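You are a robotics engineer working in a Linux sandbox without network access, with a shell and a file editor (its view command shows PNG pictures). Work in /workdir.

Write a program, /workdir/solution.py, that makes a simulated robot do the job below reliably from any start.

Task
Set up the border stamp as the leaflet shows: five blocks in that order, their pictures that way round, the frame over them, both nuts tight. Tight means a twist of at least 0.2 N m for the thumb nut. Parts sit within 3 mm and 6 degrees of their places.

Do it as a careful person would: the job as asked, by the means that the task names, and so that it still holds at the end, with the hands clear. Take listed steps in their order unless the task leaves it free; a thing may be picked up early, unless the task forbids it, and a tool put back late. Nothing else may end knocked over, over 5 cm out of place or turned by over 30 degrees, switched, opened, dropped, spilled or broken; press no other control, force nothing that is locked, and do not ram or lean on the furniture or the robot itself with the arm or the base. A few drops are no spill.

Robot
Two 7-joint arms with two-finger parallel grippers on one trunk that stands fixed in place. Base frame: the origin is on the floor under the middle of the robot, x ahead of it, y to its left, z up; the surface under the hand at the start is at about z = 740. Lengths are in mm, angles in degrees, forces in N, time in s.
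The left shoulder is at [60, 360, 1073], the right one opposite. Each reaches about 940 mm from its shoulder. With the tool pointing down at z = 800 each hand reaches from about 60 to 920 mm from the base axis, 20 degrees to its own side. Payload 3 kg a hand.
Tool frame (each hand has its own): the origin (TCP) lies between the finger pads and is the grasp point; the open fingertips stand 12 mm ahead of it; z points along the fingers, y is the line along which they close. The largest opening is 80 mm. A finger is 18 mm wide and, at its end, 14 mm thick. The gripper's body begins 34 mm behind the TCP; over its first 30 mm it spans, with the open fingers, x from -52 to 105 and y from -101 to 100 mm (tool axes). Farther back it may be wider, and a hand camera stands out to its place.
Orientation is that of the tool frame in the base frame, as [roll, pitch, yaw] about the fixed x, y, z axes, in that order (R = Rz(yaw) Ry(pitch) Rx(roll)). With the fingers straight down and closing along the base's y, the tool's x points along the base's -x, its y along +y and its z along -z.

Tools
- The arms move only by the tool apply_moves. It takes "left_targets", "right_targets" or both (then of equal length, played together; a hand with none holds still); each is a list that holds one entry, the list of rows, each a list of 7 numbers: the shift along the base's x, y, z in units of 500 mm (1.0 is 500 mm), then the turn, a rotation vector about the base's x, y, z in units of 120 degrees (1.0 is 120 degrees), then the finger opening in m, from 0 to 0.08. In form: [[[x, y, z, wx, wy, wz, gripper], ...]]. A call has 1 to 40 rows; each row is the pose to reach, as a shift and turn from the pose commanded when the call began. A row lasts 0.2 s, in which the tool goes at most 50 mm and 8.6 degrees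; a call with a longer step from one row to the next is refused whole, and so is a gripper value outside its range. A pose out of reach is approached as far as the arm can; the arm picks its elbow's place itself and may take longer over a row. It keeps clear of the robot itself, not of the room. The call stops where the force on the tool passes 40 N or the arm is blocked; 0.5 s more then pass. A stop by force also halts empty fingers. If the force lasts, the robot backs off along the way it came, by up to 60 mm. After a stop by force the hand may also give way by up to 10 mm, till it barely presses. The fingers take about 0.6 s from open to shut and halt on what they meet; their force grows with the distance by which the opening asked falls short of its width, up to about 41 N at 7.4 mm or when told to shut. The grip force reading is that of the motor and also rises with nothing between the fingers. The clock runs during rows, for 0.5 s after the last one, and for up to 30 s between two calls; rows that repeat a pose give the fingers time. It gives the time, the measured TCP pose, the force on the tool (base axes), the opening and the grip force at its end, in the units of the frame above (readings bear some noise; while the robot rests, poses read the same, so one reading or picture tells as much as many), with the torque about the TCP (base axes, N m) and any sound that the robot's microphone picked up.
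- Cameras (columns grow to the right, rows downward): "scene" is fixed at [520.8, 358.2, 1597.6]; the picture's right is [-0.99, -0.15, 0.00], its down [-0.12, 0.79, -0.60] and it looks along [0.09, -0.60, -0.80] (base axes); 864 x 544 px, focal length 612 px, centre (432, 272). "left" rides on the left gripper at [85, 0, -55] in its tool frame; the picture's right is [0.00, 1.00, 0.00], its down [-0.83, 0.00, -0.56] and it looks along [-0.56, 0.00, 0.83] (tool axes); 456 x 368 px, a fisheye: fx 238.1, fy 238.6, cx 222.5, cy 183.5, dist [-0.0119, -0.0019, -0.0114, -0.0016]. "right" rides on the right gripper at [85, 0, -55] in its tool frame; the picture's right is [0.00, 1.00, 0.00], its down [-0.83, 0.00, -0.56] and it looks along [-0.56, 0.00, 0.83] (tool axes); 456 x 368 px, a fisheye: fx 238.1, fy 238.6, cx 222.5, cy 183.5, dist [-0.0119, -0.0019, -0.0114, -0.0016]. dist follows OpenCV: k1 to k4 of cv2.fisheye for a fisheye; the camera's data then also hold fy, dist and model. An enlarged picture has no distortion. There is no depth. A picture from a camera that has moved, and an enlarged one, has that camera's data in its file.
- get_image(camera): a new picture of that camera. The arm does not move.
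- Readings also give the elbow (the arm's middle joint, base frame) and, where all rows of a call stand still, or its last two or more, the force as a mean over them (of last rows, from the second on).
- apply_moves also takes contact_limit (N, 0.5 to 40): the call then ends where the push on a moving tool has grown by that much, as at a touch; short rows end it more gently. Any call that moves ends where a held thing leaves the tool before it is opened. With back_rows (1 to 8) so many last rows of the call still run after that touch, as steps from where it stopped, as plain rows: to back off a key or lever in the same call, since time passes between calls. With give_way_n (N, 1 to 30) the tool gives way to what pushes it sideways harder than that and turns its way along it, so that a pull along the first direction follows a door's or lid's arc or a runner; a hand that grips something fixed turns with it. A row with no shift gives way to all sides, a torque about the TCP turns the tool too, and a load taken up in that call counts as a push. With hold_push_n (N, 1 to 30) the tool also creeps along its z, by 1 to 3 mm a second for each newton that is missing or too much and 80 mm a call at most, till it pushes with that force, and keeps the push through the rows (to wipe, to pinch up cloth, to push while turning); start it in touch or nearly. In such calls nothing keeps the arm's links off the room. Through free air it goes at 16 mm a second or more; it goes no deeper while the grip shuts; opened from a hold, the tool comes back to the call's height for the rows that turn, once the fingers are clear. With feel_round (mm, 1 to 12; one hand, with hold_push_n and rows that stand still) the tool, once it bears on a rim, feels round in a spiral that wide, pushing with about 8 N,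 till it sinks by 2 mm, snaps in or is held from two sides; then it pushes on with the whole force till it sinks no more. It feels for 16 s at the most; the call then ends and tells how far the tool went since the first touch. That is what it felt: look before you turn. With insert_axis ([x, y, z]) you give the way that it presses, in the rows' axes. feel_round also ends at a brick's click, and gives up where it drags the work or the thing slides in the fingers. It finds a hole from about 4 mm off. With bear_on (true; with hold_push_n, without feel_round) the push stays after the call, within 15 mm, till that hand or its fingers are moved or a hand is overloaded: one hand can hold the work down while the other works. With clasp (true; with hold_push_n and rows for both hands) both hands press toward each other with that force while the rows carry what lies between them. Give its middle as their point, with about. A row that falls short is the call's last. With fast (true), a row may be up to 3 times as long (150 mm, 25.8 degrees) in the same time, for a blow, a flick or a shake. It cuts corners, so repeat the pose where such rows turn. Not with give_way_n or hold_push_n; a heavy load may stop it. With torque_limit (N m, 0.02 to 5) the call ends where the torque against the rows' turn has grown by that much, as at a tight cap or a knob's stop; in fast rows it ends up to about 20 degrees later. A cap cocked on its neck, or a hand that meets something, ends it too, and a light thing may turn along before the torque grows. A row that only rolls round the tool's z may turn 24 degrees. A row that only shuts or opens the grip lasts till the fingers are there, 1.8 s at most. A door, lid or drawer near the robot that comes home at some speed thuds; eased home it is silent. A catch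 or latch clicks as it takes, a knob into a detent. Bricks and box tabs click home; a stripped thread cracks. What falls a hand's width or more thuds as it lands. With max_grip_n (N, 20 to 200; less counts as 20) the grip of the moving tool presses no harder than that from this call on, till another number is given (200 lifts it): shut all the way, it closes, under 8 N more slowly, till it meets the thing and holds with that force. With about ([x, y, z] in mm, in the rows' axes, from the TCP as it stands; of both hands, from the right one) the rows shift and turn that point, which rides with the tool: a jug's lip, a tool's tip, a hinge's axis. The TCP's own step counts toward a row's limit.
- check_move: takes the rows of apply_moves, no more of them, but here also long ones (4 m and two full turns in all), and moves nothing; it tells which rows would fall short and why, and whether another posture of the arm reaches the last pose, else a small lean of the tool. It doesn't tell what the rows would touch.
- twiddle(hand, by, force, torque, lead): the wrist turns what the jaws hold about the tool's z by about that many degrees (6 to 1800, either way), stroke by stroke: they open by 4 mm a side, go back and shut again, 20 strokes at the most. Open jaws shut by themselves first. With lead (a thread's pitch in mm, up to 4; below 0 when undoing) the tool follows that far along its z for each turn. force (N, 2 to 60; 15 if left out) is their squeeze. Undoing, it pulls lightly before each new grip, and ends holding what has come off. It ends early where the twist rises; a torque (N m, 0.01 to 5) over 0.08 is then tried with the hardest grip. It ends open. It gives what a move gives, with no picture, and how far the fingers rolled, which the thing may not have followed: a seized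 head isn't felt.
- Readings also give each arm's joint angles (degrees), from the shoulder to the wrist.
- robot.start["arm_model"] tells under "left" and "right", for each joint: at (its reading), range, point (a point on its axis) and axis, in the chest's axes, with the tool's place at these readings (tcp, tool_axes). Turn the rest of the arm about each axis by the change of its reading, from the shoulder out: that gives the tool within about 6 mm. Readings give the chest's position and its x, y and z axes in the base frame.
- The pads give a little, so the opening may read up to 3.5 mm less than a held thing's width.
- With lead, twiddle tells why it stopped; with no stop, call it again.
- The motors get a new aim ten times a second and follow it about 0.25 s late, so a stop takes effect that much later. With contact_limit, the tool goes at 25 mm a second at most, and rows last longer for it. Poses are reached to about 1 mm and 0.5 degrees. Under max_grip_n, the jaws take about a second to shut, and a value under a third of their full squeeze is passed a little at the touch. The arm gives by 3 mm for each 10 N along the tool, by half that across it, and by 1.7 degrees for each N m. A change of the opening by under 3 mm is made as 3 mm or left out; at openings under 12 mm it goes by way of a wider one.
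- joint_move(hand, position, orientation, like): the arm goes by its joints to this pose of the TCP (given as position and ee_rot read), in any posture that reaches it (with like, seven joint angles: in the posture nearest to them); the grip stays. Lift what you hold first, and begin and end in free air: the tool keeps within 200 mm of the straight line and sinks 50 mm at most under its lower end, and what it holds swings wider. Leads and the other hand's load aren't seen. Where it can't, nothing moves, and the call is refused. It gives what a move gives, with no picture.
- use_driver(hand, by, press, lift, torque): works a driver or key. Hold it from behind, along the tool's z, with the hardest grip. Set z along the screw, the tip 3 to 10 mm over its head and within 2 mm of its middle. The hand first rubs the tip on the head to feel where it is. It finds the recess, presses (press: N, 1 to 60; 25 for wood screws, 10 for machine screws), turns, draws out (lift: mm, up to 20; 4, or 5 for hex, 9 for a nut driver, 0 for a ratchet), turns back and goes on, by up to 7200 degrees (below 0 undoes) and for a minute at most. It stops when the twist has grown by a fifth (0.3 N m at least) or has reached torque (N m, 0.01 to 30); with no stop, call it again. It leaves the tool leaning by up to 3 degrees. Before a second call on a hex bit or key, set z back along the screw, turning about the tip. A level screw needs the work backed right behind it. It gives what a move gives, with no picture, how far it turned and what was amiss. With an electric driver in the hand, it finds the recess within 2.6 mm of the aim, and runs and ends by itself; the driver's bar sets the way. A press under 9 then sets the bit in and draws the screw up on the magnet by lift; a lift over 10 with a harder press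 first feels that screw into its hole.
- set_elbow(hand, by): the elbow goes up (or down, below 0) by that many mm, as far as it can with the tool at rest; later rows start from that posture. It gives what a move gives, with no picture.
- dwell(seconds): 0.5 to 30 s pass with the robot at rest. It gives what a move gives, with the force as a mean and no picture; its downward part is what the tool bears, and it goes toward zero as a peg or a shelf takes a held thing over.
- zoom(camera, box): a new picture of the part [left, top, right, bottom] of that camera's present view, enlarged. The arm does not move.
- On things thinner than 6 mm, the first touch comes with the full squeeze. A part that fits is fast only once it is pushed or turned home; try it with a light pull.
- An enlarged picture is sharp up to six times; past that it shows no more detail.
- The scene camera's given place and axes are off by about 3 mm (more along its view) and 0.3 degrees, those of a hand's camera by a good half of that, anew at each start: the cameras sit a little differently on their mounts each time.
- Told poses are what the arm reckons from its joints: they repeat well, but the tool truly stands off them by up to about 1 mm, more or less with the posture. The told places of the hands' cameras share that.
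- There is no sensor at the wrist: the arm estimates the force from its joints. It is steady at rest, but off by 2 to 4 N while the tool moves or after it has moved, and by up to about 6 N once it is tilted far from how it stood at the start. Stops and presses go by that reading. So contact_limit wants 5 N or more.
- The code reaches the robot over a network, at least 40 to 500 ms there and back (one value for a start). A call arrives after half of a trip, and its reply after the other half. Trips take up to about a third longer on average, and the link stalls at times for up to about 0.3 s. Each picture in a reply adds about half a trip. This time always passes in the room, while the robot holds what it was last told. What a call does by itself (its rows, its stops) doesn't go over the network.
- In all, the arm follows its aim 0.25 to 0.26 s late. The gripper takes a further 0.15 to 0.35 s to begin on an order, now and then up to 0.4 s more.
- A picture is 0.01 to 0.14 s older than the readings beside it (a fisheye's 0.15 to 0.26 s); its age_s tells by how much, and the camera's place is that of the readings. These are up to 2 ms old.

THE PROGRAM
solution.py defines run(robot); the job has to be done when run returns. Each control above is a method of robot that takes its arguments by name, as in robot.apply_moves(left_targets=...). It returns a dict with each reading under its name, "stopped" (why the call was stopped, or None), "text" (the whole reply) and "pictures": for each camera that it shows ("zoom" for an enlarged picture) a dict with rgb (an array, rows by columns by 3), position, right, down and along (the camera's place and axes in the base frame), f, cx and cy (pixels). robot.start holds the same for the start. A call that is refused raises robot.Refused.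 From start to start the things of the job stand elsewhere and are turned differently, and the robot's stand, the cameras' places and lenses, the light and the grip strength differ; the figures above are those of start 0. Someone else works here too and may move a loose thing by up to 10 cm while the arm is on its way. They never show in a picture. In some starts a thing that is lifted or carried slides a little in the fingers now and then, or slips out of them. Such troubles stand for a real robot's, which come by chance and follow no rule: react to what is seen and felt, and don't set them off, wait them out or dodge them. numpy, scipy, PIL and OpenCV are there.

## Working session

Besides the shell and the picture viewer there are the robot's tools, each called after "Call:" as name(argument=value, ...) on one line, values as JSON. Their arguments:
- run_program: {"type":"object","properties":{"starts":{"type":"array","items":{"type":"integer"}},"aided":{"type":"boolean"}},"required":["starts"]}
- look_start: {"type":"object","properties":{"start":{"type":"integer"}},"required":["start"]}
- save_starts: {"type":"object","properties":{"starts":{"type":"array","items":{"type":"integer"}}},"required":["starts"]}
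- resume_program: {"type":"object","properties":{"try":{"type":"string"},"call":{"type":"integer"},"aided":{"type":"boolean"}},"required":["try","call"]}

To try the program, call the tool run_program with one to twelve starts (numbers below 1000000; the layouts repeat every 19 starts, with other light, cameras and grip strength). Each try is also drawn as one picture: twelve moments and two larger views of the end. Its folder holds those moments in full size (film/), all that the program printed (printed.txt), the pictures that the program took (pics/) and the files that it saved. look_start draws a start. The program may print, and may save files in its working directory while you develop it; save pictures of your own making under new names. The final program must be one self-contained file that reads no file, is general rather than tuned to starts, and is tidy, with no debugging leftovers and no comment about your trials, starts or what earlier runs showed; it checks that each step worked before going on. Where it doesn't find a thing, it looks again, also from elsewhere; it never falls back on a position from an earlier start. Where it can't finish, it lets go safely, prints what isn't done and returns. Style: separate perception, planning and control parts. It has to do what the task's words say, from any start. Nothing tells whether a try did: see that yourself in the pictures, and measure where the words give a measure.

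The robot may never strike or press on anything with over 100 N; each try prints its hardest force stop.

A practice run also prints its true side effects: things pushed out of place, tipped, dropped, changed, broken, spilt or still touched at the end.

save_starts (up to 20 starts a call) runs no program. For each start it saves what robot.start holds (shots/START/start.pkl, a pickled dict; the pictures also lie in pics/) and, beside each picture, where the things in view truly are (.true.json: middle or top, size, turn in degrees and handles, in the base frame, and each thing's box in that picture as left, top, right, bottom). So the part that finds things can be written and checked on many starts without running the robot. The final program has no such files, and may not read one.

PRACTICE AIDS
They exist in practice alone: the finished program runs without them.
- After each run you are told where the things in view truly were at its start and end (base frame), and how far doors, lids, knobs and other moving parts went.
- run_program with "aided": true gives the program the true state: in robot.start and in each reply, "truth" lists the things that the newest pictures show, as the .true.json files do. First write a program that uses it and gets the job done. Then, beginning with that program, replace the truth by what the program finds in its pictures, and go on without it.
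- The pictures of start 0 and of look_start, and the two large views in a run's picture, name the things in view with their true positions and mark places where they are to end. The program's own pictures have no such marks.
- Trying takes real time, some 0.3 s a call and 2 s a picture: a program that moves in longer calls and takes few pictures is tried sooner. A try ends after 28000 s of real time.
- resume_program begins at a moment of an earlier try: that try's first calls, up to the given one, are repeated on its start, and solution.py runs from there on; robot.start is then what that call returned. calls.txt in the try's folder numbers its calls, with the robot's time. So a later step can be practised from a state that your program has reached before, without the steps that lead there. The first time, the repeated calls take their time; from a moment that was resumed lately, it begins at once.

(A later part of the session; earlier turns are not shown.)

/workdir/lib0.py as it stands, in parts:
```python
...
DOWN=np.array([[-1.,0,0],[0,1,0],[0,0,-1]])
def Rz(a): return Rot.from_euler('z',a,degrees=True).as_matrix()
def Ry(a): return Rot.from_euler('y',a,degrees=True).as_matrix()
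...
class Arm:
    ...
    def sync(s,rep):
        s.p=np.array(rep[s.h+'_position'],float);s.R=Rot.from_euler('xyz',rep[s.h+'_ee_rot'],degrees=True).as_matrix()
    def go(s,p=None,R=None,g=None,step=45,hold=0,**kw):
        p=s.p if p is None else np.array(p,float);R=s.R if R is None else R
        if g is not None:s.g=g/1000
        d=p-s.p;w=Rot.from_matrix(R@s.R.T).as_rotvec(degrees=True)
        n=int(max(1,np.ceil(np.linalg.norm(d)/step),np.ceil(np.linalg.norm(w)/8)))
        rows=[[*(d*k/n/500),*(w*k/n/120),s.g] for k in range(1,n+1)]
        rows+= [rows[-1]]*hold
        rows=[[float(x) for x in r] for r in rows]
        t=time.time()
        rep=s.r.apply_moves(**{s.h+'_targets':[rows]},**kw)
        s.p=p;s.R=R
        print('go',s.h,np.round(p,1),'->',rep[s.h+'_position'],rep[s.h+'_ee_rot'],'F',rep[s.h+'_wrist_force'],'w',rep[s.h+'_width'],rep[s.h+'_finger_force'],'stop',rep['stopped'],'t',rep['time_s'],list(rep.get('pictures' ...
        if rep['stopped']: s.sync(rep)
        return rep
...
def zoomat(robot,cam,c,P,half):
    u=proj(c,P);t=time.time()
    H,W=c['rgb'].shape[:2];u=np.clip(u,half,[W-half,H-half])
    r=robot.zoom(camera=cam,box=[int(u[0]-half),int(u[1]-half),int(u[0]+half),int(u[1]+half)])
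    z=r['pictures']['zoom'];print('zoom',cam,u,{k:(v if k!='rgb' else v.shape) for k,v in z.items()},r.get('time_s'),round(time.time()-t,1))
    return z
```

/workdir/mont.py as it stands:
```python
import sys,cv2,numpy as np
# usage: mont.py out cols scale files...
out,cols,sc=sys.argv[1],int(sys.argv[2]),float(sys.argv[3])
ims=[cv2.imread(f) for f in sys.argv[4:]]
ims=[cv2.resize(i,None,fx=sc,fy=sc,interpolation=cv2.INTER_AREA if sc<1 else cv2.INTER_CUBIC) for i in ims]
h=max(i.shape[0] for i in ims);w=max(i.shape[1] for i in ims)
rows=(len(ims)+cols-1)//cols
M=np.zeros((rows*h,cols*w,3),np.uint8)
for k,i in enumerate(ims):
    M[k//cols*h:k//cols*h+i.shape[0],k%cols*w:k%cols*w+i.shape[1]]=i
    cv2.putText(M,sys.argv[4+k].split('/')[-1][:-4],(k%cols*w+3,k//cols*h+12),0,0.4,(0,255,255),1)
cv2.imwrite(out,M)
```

View /workdir/pics/a.png

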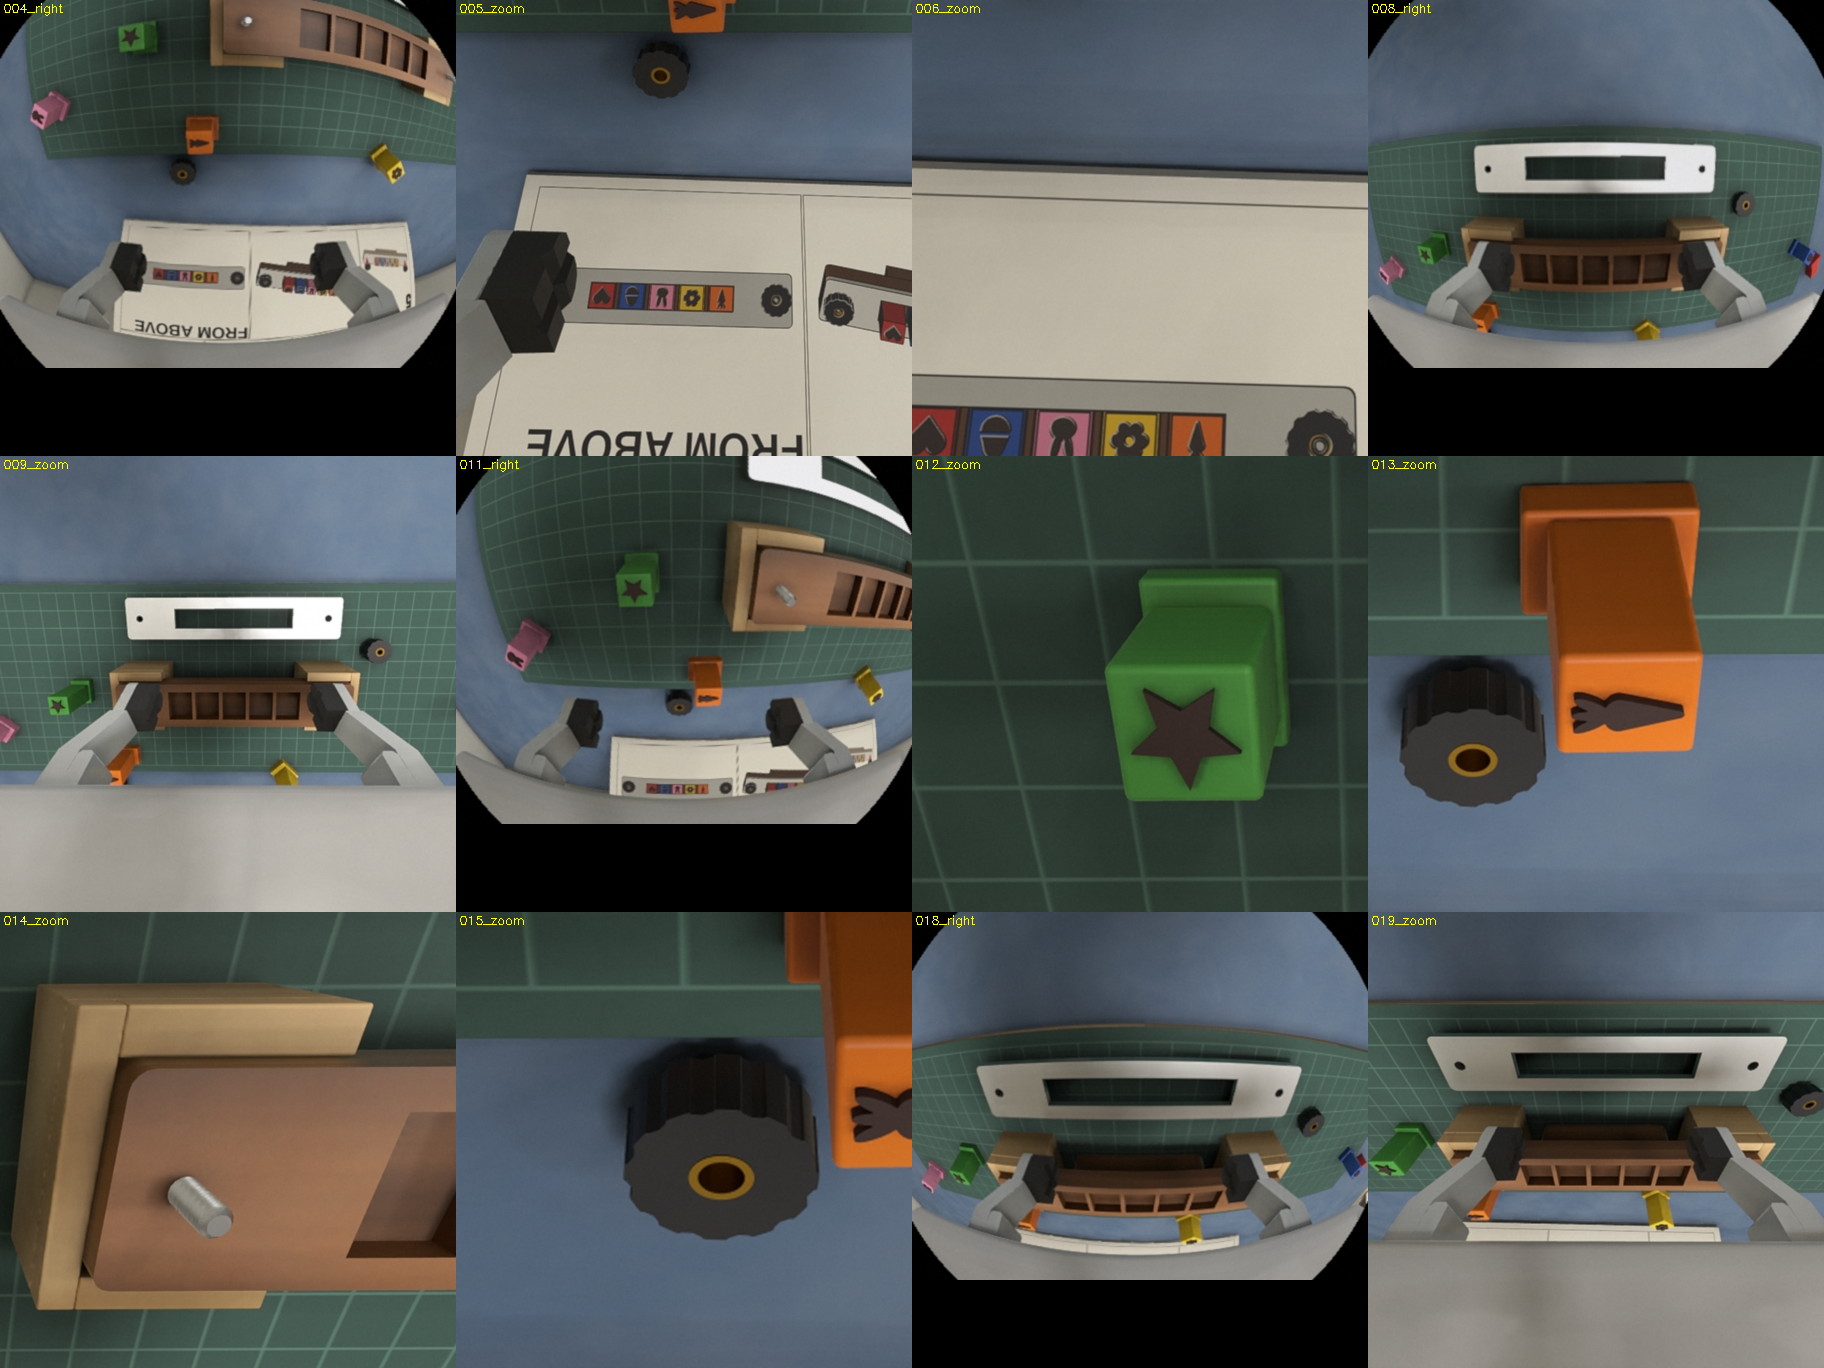

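```bash
cd /workdir; cat lib0.py > solution.py; cat >> solution.py <<'E'
def run(robot):
    R=Arm(robot,'right');L=Arm(robot,'left')
    L.go([450,400,1100],DOWN)
    c=robot.get_image(camera='scene')['pictures']['scene']
    robot.zoom(camera='scene',box=[290,0,610,160])
    robot.zoom(camera='scene',box=[460,85,575,150])
    rep=R.go([800,-184,980],Ry(-10)@DOWN)
    c=robot.get_image(camera='right')['pictures']['right']
    zoomat(robot,'right',c,[1000,-184,880],150)
    rep=R.go([860,-310,900],Ry(-10)@DOWN)
    c=robot.get_image(camera='right')['pictures']['right']
    zoomat(robot,'right',c,[955,-315,795],50)
    rep=R.go([860,-200,960],Ry(-30)@DOWN)
    c=robot.get_image(camera='right')['pictures']['right']
    zoomat(robot,'right',c,[1030,-184,900],100)
E
```

```text
(no output)
```

Call:
run_program(starts=[13], aided=true)

```text
start 13: the program ran to its end; ended at 10 s after 13 calls; force stops 0; side effects: none; picture: runs/006_start13/film.png
truly, at the start (base frame, mm): orange carrot block middle [789.0, -282.0, 767.0], turned -179.0 degrees; yellow flower block middle [814.0, -85.0, 767.0], turned 134.0 degrees; pink rabbit block middle [753.0, -435.0, 767.0], turned -38.0 degrees; blue egg block middle [725.0, 137.0, 767.0], turned -26.0 degrees; red heart block middle [768.0, 210.0, 751.0], turned 27.0 degrees; clamp frame middle [616.0, -149.0, 759.0], turned -90.0 degrees; thumb nut middle [653.0, 10.0, 754.0], turned -2.0 degrees; thumb nut middle [837.0, -304.0, 747.0], turned 71.0 degrees; stamp holder middle [698.0, -149.0, 779.0], turned -90.0 degrees; stamp kit board middle [698.0, -149.0, 763.0], turned -90.0 degrees; green star block middle [703.0, -329.0, 767.0], turned -90.0 degrees
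truly, at the end (base frame, mm): orange carrot block middle [789.0, -282.0, 767.0], turned -179.0 degrees; yellow flower block middle [814.0, -85.0, 767.0], turned 134.0 degrees; pink rabbit block middle [753.0, -435.0, 767.0], turned -38.0 degrees; blue egg block middle [725.0, 137.0, 767.0], turned -26.0 degrees; red heart block middle [768.0, 210.0, 751.0], turned 27.0 degrees; clamp frame middle [616.0, -149.0, 759.0], turned -90.0 degrees; thumb nut middle [653.0, 10.0, 754.0], turned -2.0 degrees; thumb nut middle [837.0, -304.0, 747.0], turned 71.0 degrees; stamp leaflet middle [1014.0, -184.0, 873.0], turned -92.0 degrees; stamp holder middle [698.0, -149.0, 779.0], turned -90.0 degrees; stamp kit board middle [698.0, -149.0, 763.0], turned -90.0 degrees; green star block middle [703.0, -329.0, 767.0], turned -90.0 degrees
go left [ 450.  400. 1100.] -> [449.6, 399.6, 1100.2] [-179.8, 0.1, 180.0] F [1.7, -1.7, -0.6] w 80.0 0.0 stop None t 2.2 [] 1.7
go right [ 800. -184.  980.] -> [799.9, -184.3, 980.5] [-179.9, 9.9, 180.0] F [0.5, -0.4, -0.3] w 80.0 0.0 stop None t 5.4 [] 2.4
zoom right [222.11679445 218.        ] {'position': array([ 707.1, -183.3, 1019.2]), 'right': array([-9.0e-04,  1.0e+00, -2.5e-03]), 'down': array([0.7169, 0.0024, 0.6972]), 'along': array([ 0.6972, -0.0011, -0.7169]), 'f': 217.4, 'cx': 229.0, 'cy': 156.4, 'age_s': 0.174, 'rgb': (456, 456, 3)} None 0.7
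go right [ 860. -310.  900.] -> [860.0, -309.0, 900.8] [-179.9, 10.1, -180.0] F [1.1, 0.5, -1.1] w 80.0 0.1 stop None t 7.7 [] 1.7
zoom right [215.87369276 216.98135318] {'position': array([ 767.1, -308.1,  940.1]), 'right': array([-8.0e-04,  1.0e+00, -1.8e-03]), 'down': array([0.7153, 0.0018, 0.6988]), 'along': array([ 0.6988, -0.0008, -0.7153]), 'f': 1021.9, 'cx': 262.9, 'cy': 77.7, 'age_s': 0.154, 'rgb': (456, 456, 3)} None 0.5
go right [ 860. -200.  960.] -> [859.7, -201.5, 959.7] [179.8, 30.2, 179.9] F [0.0, -1.5, 1.1] w 80.0 0.1 stop None t 9.9 [] 1.7
zoom right [236.71399766 233.63653982] {'position': array([ 759.3, -201.3,  965.2]), 'right': array([-0.0013,  1.    ,  0.0027]), 'down': array([ 0.4323, -0.0019,  0.9018]), 'along': array([ 0.9018,  0.0023, -0.4323]), 'f': 426.6, 'cx': 191.6, 'cy': 104.1, 'age_s': 0.174, 'rgb': (456, 456, 3)} None 0.9
```

```bash
cd /workdir; ls runs/006_start13/pics/*zoom.png; python3 - <<'E'
import cv2,glob,numpy as np
f=sorted(glob.glob('runs/006_start13/pics/*zoom.png'))
a=[cv2.imread(x) for x in f]
print([x.shape for x in a])
top=np.hstack([cv2.resize(a[0],(864,432)),cv2.resize(a[1],(765,432))])
bot=np.hstack([cv2.resize(cv2.rotate(x,cv2.ROTATE_180),(543,543)) for x in a[2:]])
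cv2.imwrite('pics/a.png',np.vstack([top,bot]))
E
```

```text
runs/006_start13/pics/003_zoom.png
runs/006_start13/pics/004_zoom.png
runs/006_start13/pics/007_zoom.png
runs/006_start13/pics/011_zoom.png
runs/006_start13/pics/014_zoom.png
[(544, 864, 3), (544, 864, 3), (456, 456, 3), (456, 456, 3), (456, 456, 3)]
```

View /workdir/pics/a.png

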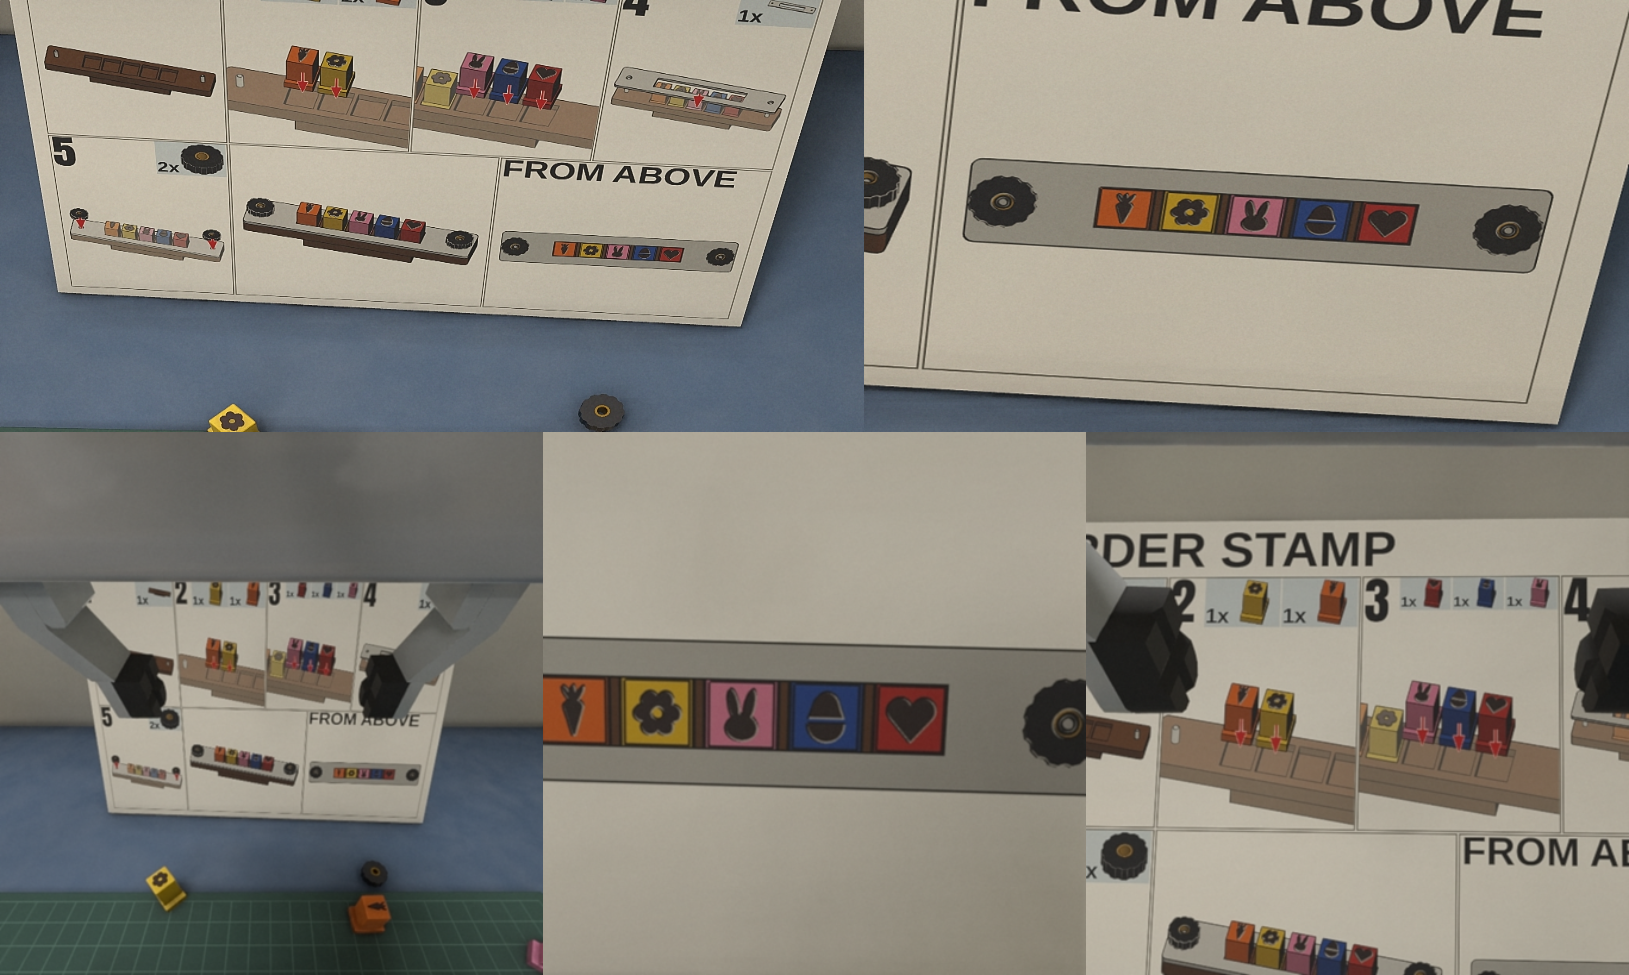

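```bash
cd /workdir; cat lib0.py > solution.py; cat >> solution.py <<'E'
import pickle
def run(robot):
    R=Arm(robot,'right');L=Arm(robot,'left')
    c=robot.start['pictures']['scene']
    out=[]
    R.go([450,-450,1100],DOWN)
    p=np.array([550,250,1000.])
    v=c['position']-(p+[0,0,60]);v/=np.linalg.norm(v)
    y=v;z=np.array([0,0,-1.]);z-=y*(y@z);z/=np.linalg.norm(z);x=np.cross(y,z)
    rep=L.go(p,np.c_[x,y,z],hold=4,g=20)
    zz=zoomat(robot,'scene',c,p-z*90,75);out.append((rep['left_position'],rep['left_ee_rot'],rep['left_width'],zz))
    zz=zoomat(robot,'scene',c,p-z*20,30);out.append((rep['left_position'],rep['left_ee_rot'],rep['left_width'],zz))
    x=-v;y=np.cross(z,x)
    rep=L.go(p,np.c_[x,y,z],hold=4,g=40)
    zz=zoomat(robot,'scene',c,p-z*90,75);out.append((rep['left_position'],rep['left_ee_rot'],rep['left_width'],zz))
    zz=zoomat(robot,'scene',c,p-z*20,30);out.append((rep['left_position'],rep['left_ee_rot'],rep['left_width'],zz))
    pickle.dump(out,open('grip.pkl','wb'))
    r=robot.check_move(left_targets=[[[0.9,-0.3,-0.4,0,0,0,0.04]]]);print(r)
    r=robot.check_move(left_targets=[[[0.1,-0.1,-0.1,0,0,0,0.04]]]);print(r)
E
```

```text
(no output)
```

Call:
run_program(starts=[7])

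```text
start 7: the program ran to its end; ended at 9 s after 9 calls; force stops 0; side effects: none; picture: runs/007_start7/film.png
truly, at the start (base frame, mm): orange carrot block middle [739.0, -386.0, 767.0], turned 150.0 degrees; yellow flower block middle [630.0, 42.0, 767.0], turned 160.0 degrees; pink rabbit block middle [586.0, -405.0, 767.0], turned 23.0 degrees; blue egg block middle [787.0, -58.0, 760.0], turned 156.0 degrees; red heart block middle [681.0, 200.0, 763.0], turned 154.0 degrees; clamp frame middle [566.0, -149.0, 759.0], turned -90.0 degrees; thumb nut middle [555.0, 145.0, 754.0], turned 157.0 degrees; thumb nut middle [704.0, -306.0, 754.0], turned 133.0 degrees; green star block middle [653.0, -329.0, 767.0], turned -90.0 degrees; stamp holder middle [648.0, -149.0, 779.0], turned -90.0 degrees; stamp kit board middle [648.0, -149.0, 763.0], turned -90.0 degrees
truly, at the end (base frame, mm): orange carrot block middle [739.0, -386.0, 767.0], turned 150.0 degrees; yellow flower block middle [630.0, 42.0, 767.0], turned 160.0 degrees; pink rabbit block middle [586.0, -405.0, 767.0], turned 23.0 degrees; blue egg block middle [787.0, -58.0, 760.0], turned 156.0 degrees; red heart block middle [681.0, 200.0, 763.0], turned 154.0 degrees; clamp frame middle [566.0, -149.0, 759.0], turned -90.0 degrees; thumb nut middle [555.0, 145.0, 754.0], turned 157.0 degrees; thumb nut middle [704.0, -306.0, 754.0], turned 133.0 degrees; green star block middle [653.0, -329.0, 767.0], turned -90.0 degrees
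go right [ 450. -450. 1100.] -> [449.7, -449.7, 1100.5] [179.8, 0.1, -179.9] F [1.2, 0.8, 0.8] w 80.0 0.1 stop None t 1.2 [] 1.6
go left [ 550.  250. 1000.] -> [550.2, 250.1, 1000.3] [146.1, -0.1, -156.1] F [2.2, -1.4, 0.4] w 20.6 0.1 stop None t 3.8 [] 3.2
zoom scene [393.02892405 253.51665389] {'position': array([ 130.9, 1191.9, 1753.3]), 'right': array([-0.9369, -0.3496,  0.    ]), 'down': array([-0.1934,  0.5182, -0.8331]), 'along': array([ 0.2912, -0.7805, -0.5531]), 'f': 2710.3, 'cx': 573.4, 'cy': 340.9, 'age_s': 0.051, 'rgb': (544, 864, 3)} None 1.6
zoom scene [394.42659729 294.54889335] {'position': array([ 130.9, 1191.9, 1753.3]), 'right': array([-0.9369, -0.3496,  0.    ]), 'down': array([-0.1934,  0.5182, -0.8331]), 'along': array([ 0.2912, -0.7805, -0.5531]), 'f': 6775.6, 'cx': 776.5, 'cy': 72.5, 'age_s': 0.034, 'rgb': (544, 864, 3)} None 1.2
go left [ 550.  250. 1000.] -> [550.7, 250.0, 1000.2] [179.7, 33.9, -66.1] F [2.6, -3.4, -1.2] w 39.6 0.1 stop None t 8.4 [] 5.2
zoom scene [393.02892405 253.51665389] {'position': array([ 130.9, 1191.9, 1753.3]), 'right': array([-0.9369, -0.3496,  0.    ]), 'down': array([-0.1934,  0.5182, -0.8331]), 'along': array([ 0.2912, -0.7805, -0.5531]), 'f': 2710.3, 'cx': 573.4, 'cy': 340.9, 'age_s': 0.042, 'rgb': (544, 864, 3)} None 2.3
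zoom scene [394.42659729 294.54889335] {'position': array([ 130.9, 1191.9, 1753.3]), 'right': array([-0.9369, -0.3496,  0.    ]), 'down': array([-0.1934,  0.5182, -0.8331]), 'along': array([ 0.2912, -0.7805, -0.5531]), 'f': 6775.6, 'cx': 776.5, 'cy': 72.5, 'age_s': 0.024, 'rgb': (544, 864, 3)} None 1.1
{'stopped': None, 'text': 'left hand would fall short: row 1 (row 1: joint 7 at its end (1 is at the shoulder); short by 278.0 mm and 0.0 degrees; no clear posture reaches the last pose from here)', 'left hand would fall short': 'row 1 (row 1: joint 7 at its end (1 is at the shoulder); short by 278.0 mm and 0.0 degrees; no clear posture reaches the last pose from here)', 'pictures': {}}
{'stopped': None, 'text': 'every row is in reach', 'every row is in reach': '', 'pictures': {}}
```

```bash
cd /workdir; ls runs/007_start7; python3 - <<'E'
import pickle,cv2,numpy as np
from lib0 import *
out=pickle.load(open('runs/007_start7/grip.pkl','rb'))
ims=[]
for k,(p,e,w,z) in enumerate(out):
    R=Rot.from_euler('xyz',e,degrees=True).as_matrix();p=np.array(p)
    ax=0 if k<2 else 1
    rng=(130,-230,30,2.2) if k%2==0 else (47.6,-70,25,6)
    s=rng[3]
    a,b=np.meshgrid(np.arange(-rng[0],rng[0],1/s),np.arange(rng[1],rng[2],1/s))
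    P=p+a[...,None]*R[:,ax]+b[...,None]*R[:,2]
    d=P-z['position'];u=z['cx']+z['f']*(d@z['right'])/(d@z['along']);v=z['cy']+z['f']*(d@z['down'])/(d@z['along'])
    im=cv2.remap(z['rgb'][...,::-1].copy(),u.astype('f4'),v.astype('f4'),cv2.INTER_LINEAR)
    st=20 if k%2==0 else 10
    for t in range(-120,121,st):
        x=int((t+rng[0])*s);cv2.line(im,(x,0),(x,im.shape[0]),(0,200,255) if t==0 else (0,120,0),1);cv2.putText(im,str(t),(x-8,10),0,0.33,(0,0,255))
    for t in range(-220,31,st):
        y=int((t-rng[1])*s);cv2.line(im,(0,y),(im.shape[1],y),(0,200,255) if t==0 else (0,120,0),1);cv2.putText(im,str(t),(0,y),0,0.33,(0,0,255))
    ims.append(im[:570,:571])
cv2.imwrite('pics/a.png',np.vstack([np.hstack(ims[:2]),np.hstack(ims[2:])]))
E
```

```text
calls.txt
film
film.png
grip.pkl
pics
printed.txt
solution.py
```

View /workdir/pics/a.png

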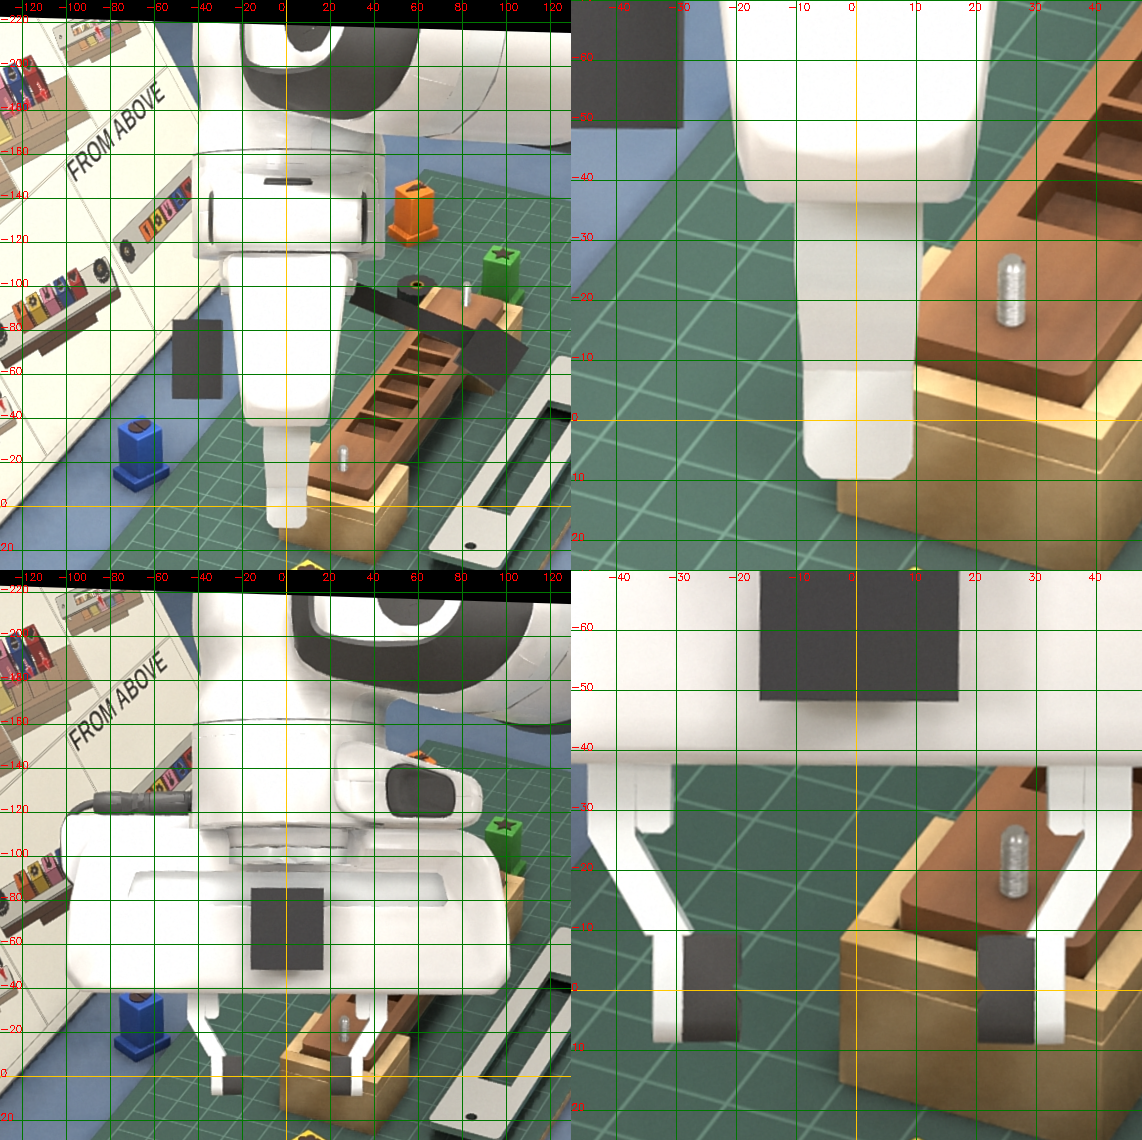

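```bash
cd /workdir; cat >> lib0.py <<'E'
CAM=np.array([85,0,-55.])
def look(robot,A,P,yaw,elev,dist,half,tilt=0):
    """camera sees P from azimuth yaw (camera on the -x side for yaw 0), elevation elev"""
    R=Rz(yaw)@Ry(tilt)@DOWN
    d=Rz(yaw)@np.array([-np.cos(np.radians(elev)),0,np.sin(np.radians(elev))])*dist
    p=np.array(P)+d-R@CAM
    A.go(p,R,hold=4)
    c=robot.get_image(camera=A.h)['pictures'][A.h]
    return zoomat(robot,A.h,c,P,half)
E
sed -i "s/;print('zoom',cam,u,.*$//" lib0.py
cat lib0.py > solution.py; cat >> solution.py <<'E'
def run(robot):
    R=Arm(robot,'right');L=Arm(robot,'left')
    L.go([450,400,1100],DOWN)
    R.go([700,-300,950],DOWN)
    for yaw,el,d in [(0,55,150),(60,50,150),(120,50,150),(-60,80,140),(0,90,140)]:
        look(robot,R,[703,-329,767],yaw,el,d,40)
    for P in ([789,-282,786],[753,-435,786],[814,-85,786]):
        look(robot,R,P,0,80,120,32)
    for yaw in (0,90,-90):
        for y in (-235,-174,-124,-63):
            look(robot,R,[698,y,790],yaw,75,130,75)
    for yaw in (0,90):
        for y in (-235,-149,-63):
            look(robot,R,[616,y,760],yaw,75,150,75)
    R.go([560,-149,900],DOWN)
    look(robot,R,[616,-240,760],0,35,150,60,-15)
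    look(robot,R,[698,-240,790],0,30,150,40,-20)
    look(robot,R,[653,10,754],0,40,130,35,-10)
    look(robot,R,[653,10,754],0,85,130,35)
    R.go([500,-300,1000],DOWN)
    L.go([700,200,950],DOWN)
    look(robot,L,[725,137,786],0,80,120,32)
    for yaw in (0,-60,90):
        look(robot,L,[768,210,751],yaw,55,140,48)
E
```

```text
(no output)
```

Call:
run_program(starts=[13], aided=true)

```text
start 13: the program ran to its end; ended at 107 s after 107 calls; force stops 0; side effects: none; picture: runs/008_start13/film.png
truly, at the start (base frame, mm): orange carrot block middle [789.0, -282.0, 767.0], turned -179.0 degrees; yellow flower block middle [814.0, -85.0, 767.0], turned 134.0 degrees; pink rabbit block middle [753.0, -435.0, 767.0], turned -38.0 degrees; blue egg block middle [725.0, 137.0, 767.0], turned -26.0 degrees; red heart block middle [768.0, 210.0, 751.0], turned 27.0 degrees; clamp frame middle [616.0, -149.0, 759.0], turned -90.0 degrees; thumb nut middle [653.0, 10.0, 754.0], turned -2.0 degrees; thumb nut middle [837.0, -304.0, 747.0], turned 71.0 degrees; stamp holder middle [698.0, -149.0, 779.0], turned -90.0 degrees; stamp kit board middle [698.0, -149.0, 763.0], turned -90.0 degrees; green star block middle [703.0, -329.0, 767.0], turned -90.0 degrees
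truly, at the end (base frame, mm): orange carrot block middle [789.0, -282.0, 767.0], turned -179.0 degrees; yellow flower block middle [814.0, -85.0, 767.0], turned 134.0 degrees; pink rabbit block middle [753.0, -435.0, 767.0], turned -38.0 degrees; blue egg block middle [725.0, 137.0, 767.0], turned -26.0 degrees; red heart block middle [768.0, 210.0, 751.0], turned 27.0 degrees; clamp frame middle [616.0, -149.0, 759.0], turned -90.0 degrees; thumb nut middle [653.0, 10.0, 754.0], turned -2.0 degrees; thumb nut middle [837.0, -304.0, 747.0], turned 71.0 degrees; green star block middle [703.0, -329.0, 767.0], turned -90.0 degrees; stamp holder middle [698.0, -149.0, 779.0], turned -90.0 degrees; stamp kit board middle [698.0, -149.0, 763.0], turned -90.0 degrees
.8 [] 1.8
go right [ 698.  -175.4  860.6] -> [673.5, -305.4, 860.4] [-179.9, 0.1, 90.0] F [0.3, -0.1, 0.7] w 80.0 0.1 stop None t 58.8 [] 1.4
go right [ 698.  -114.4  860.6] -> [674.0, -244.9, 861.0] [-179.9, 0.1, 90.0] F [0.8, 0.2, -0.6] w 80.0 0.1 stop None t 60.9 [] 1.1
go right [ 662.2 -235.   849.9] -> [638.1, -364.7, 850.2] [-179.8, 0.0, -179.9] F [0.6, -0.4, 0.5] w 80.0 0.0 stop None t 64.9 [] 3.0
go right [ 662.2 -149.   849.9] -> [637.7, -278.9, 849.8] [-180.0, 0.0, 180.0] F [-0.4, 0.6, 1.8] w 80.0 0.0 stop None t 66.9 [] 1.8
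go right [662.2 -63.  849.9] -> [638.0, -193.0, 850.0] [-180.0, 0.0, 180.0] F [-0.1, 0.5, 0.4] w 80.0 0.0 stop None t 69.0 [] 1.1
go right [ 616.  -188.8  849.9] -> [591.4, -318.6, 849.9] [-179.8, -0.2, -90.1] F [0.6, 0.3, -0.4] w 80.0 0.0 stop None t 73.0 [] 3.3
go right [ 616.  -102.8  849.9] -> [591.5, -232.7, 849.9] [-179.8, 0.1, -90.2] F [0.5, 0.6, 0.9] w 80.0 0.0 stop None t 75.0 [] 1.7
go right [616.  -16.8 849.9] -> [591.2, -146.5, 849.9] [-179.8, 0.2, -90.2] F [0.1, 0.5, -1.1] w 80.0 0.0 stop None t 77.0 [] 1.4
go right [ 560. -149.  900.] -> [535.2, -279.1, 900.3] [179.9, 0.1, 179.6] F [0.6, 1.0, -0.1] w 80.0 0.0 stop None t 80.2 [] 3.0
go right [ 589.5 -240.   814.9] -> [565.2, -369.9, 815.2] [180.0, 15.1, -179.8] F [0.0, -0.1, -0.2] w 80.0 0.0 stop None t 82.2 [] 1.7
go right [ 666.8 -240.   842.4] -> [642.6, -370.6, 842.0] [179.9, 19.9, -179.8] F [0.2, -0.5, -0.6] w 80.0 0.1 stop None t 84.3 [] 0.9
go right [646.7  10.  798.2] -> [622.6, -120.2, 797.8] [179.8, 10.1, 179.9] F [-0.4, 0.3, 0.4] w 80.0 0.0 stop None t 87.1 [] 2.4
go right [726.7  10.  828.5] -> [701.6, -119.9, 828.7] [179.9, 0.0, -179.9] F [1.3, -0.3, 0.2] w 80.0 0.1 stop None t 89.1 [] 1.2
go right [ 500. -300. 1000.] -> [475.4, -429.3, 999.6] [179.8, 0.2, -179.8] F [0.6, 0.0, -0.4] w 80.0 0.0 stop None t 91.9 [] 1.4
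go left [700. 200. 950.] -> [700.1, 199.6, 949.6] [179.9, -0.2, -180.0] F [0.1, 0.3, -1.2] w 80.0 0.0 stop None t 94.1 [] 2.0
go left [789.2 137.  849.2] -> [789.0, 136.6, 849.1] [-180.0, 0.0, -180.0] F [0.5, 0.0, 0.1] w 80.0 0.0 stop None t 96.2 [] 1.9
go left [772.7 210.  810.7] -> [772.3, 209.5, 810.9] [-180.0, 0.0, -180.0] F [0.4, -1.1, 0.2] w 80.0 0.1 stop None t 98.3 [] 1.5
go left [770.3 205.9 810.7] -> [770.3, 205.4, 810.7] [179.8, -0.1, 119.9] F [-0.6, -1.4, -0.8] w 80.0 0.2 stop None t 101.5 [] 1.7
go left [768.  214.7 810.7] -> [768.4, 214.5, 811.0] [179.9, -0.2, -90.0] F [-0.4, -0.1, 1.3] w 80.0 0.0 stop None t 106.9 [] 3.8
```

```bash
cd /workdir; grep -n "go right" runs/008_start13/printed.txt | head -14 | cut -c1-110; python3 - <<'E'
s=open('lib0.py').read()
s=s.replace("if rep['stopped']: s.sync(rep)","s.sync(rep)")
open('lib0.py','w').write(s)
t=open('solution.py').read()
t=s+t[t.index('def run('):].replace("[814,-85,786]):\n        look(robot,R,P,0,80,120,32)","[814,-85,786]):\n        look(robot,R,P,0,80,120,32,-15)")
open('solution.py','w').write(t)
E
```

```text
2:go right [ 700. -300.  950.] -> [699.8, -300.4, 950.5] [180.0, -0.1, -179.9] F [1.4, -0.6, -0.6] w 80.0 0.1 
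3:go right [ 702.  -329.   834.9] -> [701.5, -329.4, 835.1] [180.0, 0.0, -179.9] F [-0.1, 0.5, -1.4] w 80.0 0.
4:go right [ 697.3 -338.9  826.9] -> [696.7, -339.0, 826.8] [180.0, 0.0, -120.0] F [0.3, 0.2, -1.9] w 80.0 0.0
5:go right [ 708.7 -338.9  826.9] -> [708.1, -338.7, 827.1] [179.9, -0.1, -60.1] F [0.4, -0.3, 0.7] w 80.0 0.1
6:go right [ 733.3 -381.6  849.9] -> [733.4, -381.9, 849.9] [180.0, -0.1, 120.2] F [-0.4, 0.3, 0.6] w 80.0 0.0
7:go right [ 788. -329.  852.] -> [788.3, -328.9, 851.8] [-180.0, 0.2, -179.9] F [0.6, -0.1, -0.1] w 80.0 0.0 
8:go right [ 853.2 -282.   849.2] -> [852.6, -282.2, 849.8] [-180.0, 0.2, -180.0] F [1.0, 0.7, -0.7] w 80.0 0.
9:go right [ 817.2 -435.   849.2] -> [817.1, -435.3, 849.1] [-180.0, 0.2, -179.9] F [0.3, 0.6, 0.3] w 80.0 0.1
10:go right [878.2 -85.  849.2] -> [853.9, -214.9, 848.9] [-180.0, 0.2, -179.9] F [0.4, 0.1, 0.6] w 80.0 0.0 s
11:go right [ 749.4 -235.   860.6] -> [724.9, -364.9, 860.6] [-180.0, 0.2, -179.9] F [1.0, 0.3, -0.2] w 80.0 0
12:go right [ 749.4 -174.   860.6] -> [725.0, -304.2, 860.5] [-180.0, 0.2, -179.9] F [0.1, -0.1, 0.0] w 80.0 0
13:go right [ 749.4 -124.   860.6] -> [725.1, -254.2, 860.4] [-180.0, 0.2, -179.9] F [0.3, 0.1, -0.7] w 80.0 0
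14:go right [749.4 -63.  860.6] -> [725.3, -193.3, 860.7] [-180.0, 0.2, -179.9] F [-0.2, 0.3, 0.4] w 80.0 0.1 
15:go right [ 698.  -183.6  860.6] -> [673.5, -313.7, 860.2] [179.9, 0.1, -90.1] F [0.6, 0.5, -0.7] w 80.0 0.0
```

Call:
run_program(starts=[13], aided=true)

```text
start 13: the program ran to its end; ended at 90 s after 107 calls; force stops 0; side effects: none; picture: runs/009_start13/film.png
truly, at the start (base frame, mm): orange carrot block middle [789.0, -282.0, 767.0], turned -179.0 degrees; yellow flower block middle [814.0, -85.0, 767.0], turned 134.0 degrees; pink rabbit block middle [753.0, -435.0, 767.0], turned -38.0 degrees; blue egg block middle [725.0, 137.0, 767.0], turned -26.0 degrees; red heart block middle [768.0, 210.0, 751.0], turned 27.0 degrees; clamp frame middle [616.0, -149.0, 759.0], turned -90.0 degrees; thumb nut middle [653.0, 10.0, 754.0], turned -2.0 degrees; thumb nut middle [837.0, -304.0, 747.0], turned 71.0 degrees; stamp holder middle [698.0, -149.0, 779.0], turned -90.0 degrees; stamp kit board middle [698.0, -149.0, 763.0], turned -90.0 degrees; green star block middle [703.0, -329.0, 767.0], turned -90.0 degrees
truly, at the end (base frame, mm): orange carrot block middle [789.0, -282.0, 767.0], turned -179.0 degrees; yellow flower block middle [814.0, -85.0, 767.0], turned 134.0 degrees; pink rabbit block middle [753.0, -435.0, 767.0], turned -38.0 degrees; blue egg block middle [725.0, 137.0, 767.0], turned -26.0 degrees; red heart block middle [768.0, 210.0, 751.0], turned 27.0 degrees; clamp frame middle [616.0, -149.0, 759.0], turned -90.0 degrees; thumb nut middle [653.0, 10.0, 754.0], turned -2.0 degrees; thumb nut middle [837.0, -304.0, 747.0], turned 71.0 degrees; green star block middle [703.0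, -329.0, 767.0], turned -90.0 degrees; stamp holder middle [698.0, -149.0, 779.0], turned -90.0 degrees; stamp kit board middle [698.0, -149.0, 763.0], turned -90.0 degrees
stop None t 43.2 [] 0.9
go right [ 698.  -175.4  860.6] -> [698.1, -264.3, 860.5] [-180.0, -0.1, 76.4] F [0.4, -0.7, -1.2] w 80.0 0.1 stop None t 44.2 [] 0.7
go right [ 698.  -114.4  860.6] -> [697.9, -249.2, 860.7] [180.0, -0.1, 77.4] F [0.7, 0.1, -0.8] w 80.0 0.1 stop None t 45.2 [] 0.7
go right [ 662.2 -235.   849.9] -> [697.7, -249.5, 860.7] [180.0, -0.1, 77.4] F [0.4, 0.0, -0.8] w 80.0 0.1 stop None t 46.2 [] 0.8
go right [ 662.2 -149.   849.9] -> [697.8, -249.5, 860.7] [180.0, -0.1, 77.4] F [0.5, 0.0, -0.8] w 80.0 0.1 stop None t 47.3 [] 0.8
go right [662.2 -63.  849.9] -> [697.8, -249.5, 860.7] [180.0, -0.1, 77.4] F [0.5, 0.1, -0.9] w 80.0 0.1 stop None t 48.3 [] 0.7
go right [ 616.  -188.8  849.9] -> [615.6, -189.5, 849.6] [179.9, -0.2, -89.7] F [1.1, -0.1, 1.6] w 80.0 0.1 stop None t 54.1 [] 3.8
go right [ 616.  -102.8  849.9] -> [616.1, -102.3, 850.3] [-179.9, 0.3, -90.2] F [0.0, -0.1, -0.4] w 80.0 0.0 stop None t 56.2 [] 1.4
go right [616.  -16.8 849.9] -> [615.8, -16.5, 849.6] [180.0, -0.1, -89.7] F [-0.9, 1.2, 1.0] w 80.0 0.1 stop None t 58.2 [] 2.0
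go right [ 560. -149.  900.] -> [559.8, -149.5, 899.8] [179.9, 0.2, 179.6] F [0.8, 0.6, -0.8] w 80.0 0.1 stop None t 61.4 [] 1.7
go right [ 589.5 -240.   814.9] -> [589.7, -239.9, 815.5] [179.9, 14.6, -179.7] F [0.8, 0.9, 0.6] w 80.0 0.1 stop None t 63.4 [] 1.7
go right [ 666.8 -240.   842.4] -> [667.5, -239.9, 841.7] [-179.7, 20.2, 179.9] F [0.9, 0.6, 0.8] w 80.0 0.2 stop None t 65.5 [] 1.2
go right [646.7  10.  798.2] -> [646.6, 9.8, 798.4] [179.7, 9.9, 179.8] F [0.8, 0.3, 0.1] w 80.0 0.0 stop None t 68.3 [] 1.5
go right [726.7  10.  828.5] -> [726.5, 10.0, 829.0] [-179.9, 0.1, 180.0] F [0.0, -0.3, 0.3] w 80.0 0.1 stop None t 70.3 [] 2.0
go right [ 500. -300. 1000.] -> [500.0, -299.9, 999.6] [-179.9, 0.3, -179.9] F [-1.3, -0.2, -0.9] w 80.0 0.0 stop None t 73.2 [] 1.5
go left [700. 200. 950.] -> [701.0, 200.0, 950.6] [180.0, 0.0, 180.0] F [0.5, -0.8, 0.2] w 80.0 0.1 stop None t 76.1 [] 1.9
go left [789.2 137.  849.2] -> [788.8, 137.1, 849.1] [179.8, -0.2, -179.9] F [0.5, -0.2, 0.3] w 80.0 0.0 stop None t 79.0 [] 2.2
go left [772.7 210.  810.7] -> [772.8, 210.0, 810.0] [180.0, -0.1, -180.0] F [-0.7, -0.6, 0.5] w 80.0 0.2 stop None t 81.1 [] 1.1
go left [770.3 205.9 810.7] -> [770.0, 205.8, 810.6] [180.0, 0.2, 120.0] F [0.2, -0.8, 1.0] w 80.0 0.2 stop None t 84.3 [] 1.9
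go left [768.  214.7 810.7] -> [768.2, 215.0, 810.8] [-179.9, -0.2, -90.1] F [0.8, -1.2, -0.1] w 80.0 0.0 stop None t 89.7 [] 3.9
```

```bash
cd /workdir; ls runs/009_start13/pics/*zoom.png | sed 's/.*\///' | tr '\n' ' '; Z=($(ls runs/009_start13/pics/*zoom.png)); python3 mont.py pics/a.png 6 0.66 ${Z[@]:0:16} ${Z[@]:23:11}
```

```text
006_zoom.png 009_zoom.png 013_zoom.png 016_zoom.png 020_zoom.png 023_zoom.png 026_zoom.png 029_zoom.png 032_zoom.png 036_zoom.png 039_zoom.png 042_zoom.png 046_zoom.png 049_zoom.png 052_zoom.png 056_zoom.png 060_zoom.png 063_zoom.png 066_zoom.png 069_zoom.png 072_zoom.png 076_zoom.png 079_zoom.png 083_zoom.png 086_zoom.png 089_zoom.png 094_zoom.png 097_zoom.png 101_zoom.png 104_zoom.png 110_zoom.png 114_zoom.png 117_zoom.png 121_zoom.png 
```

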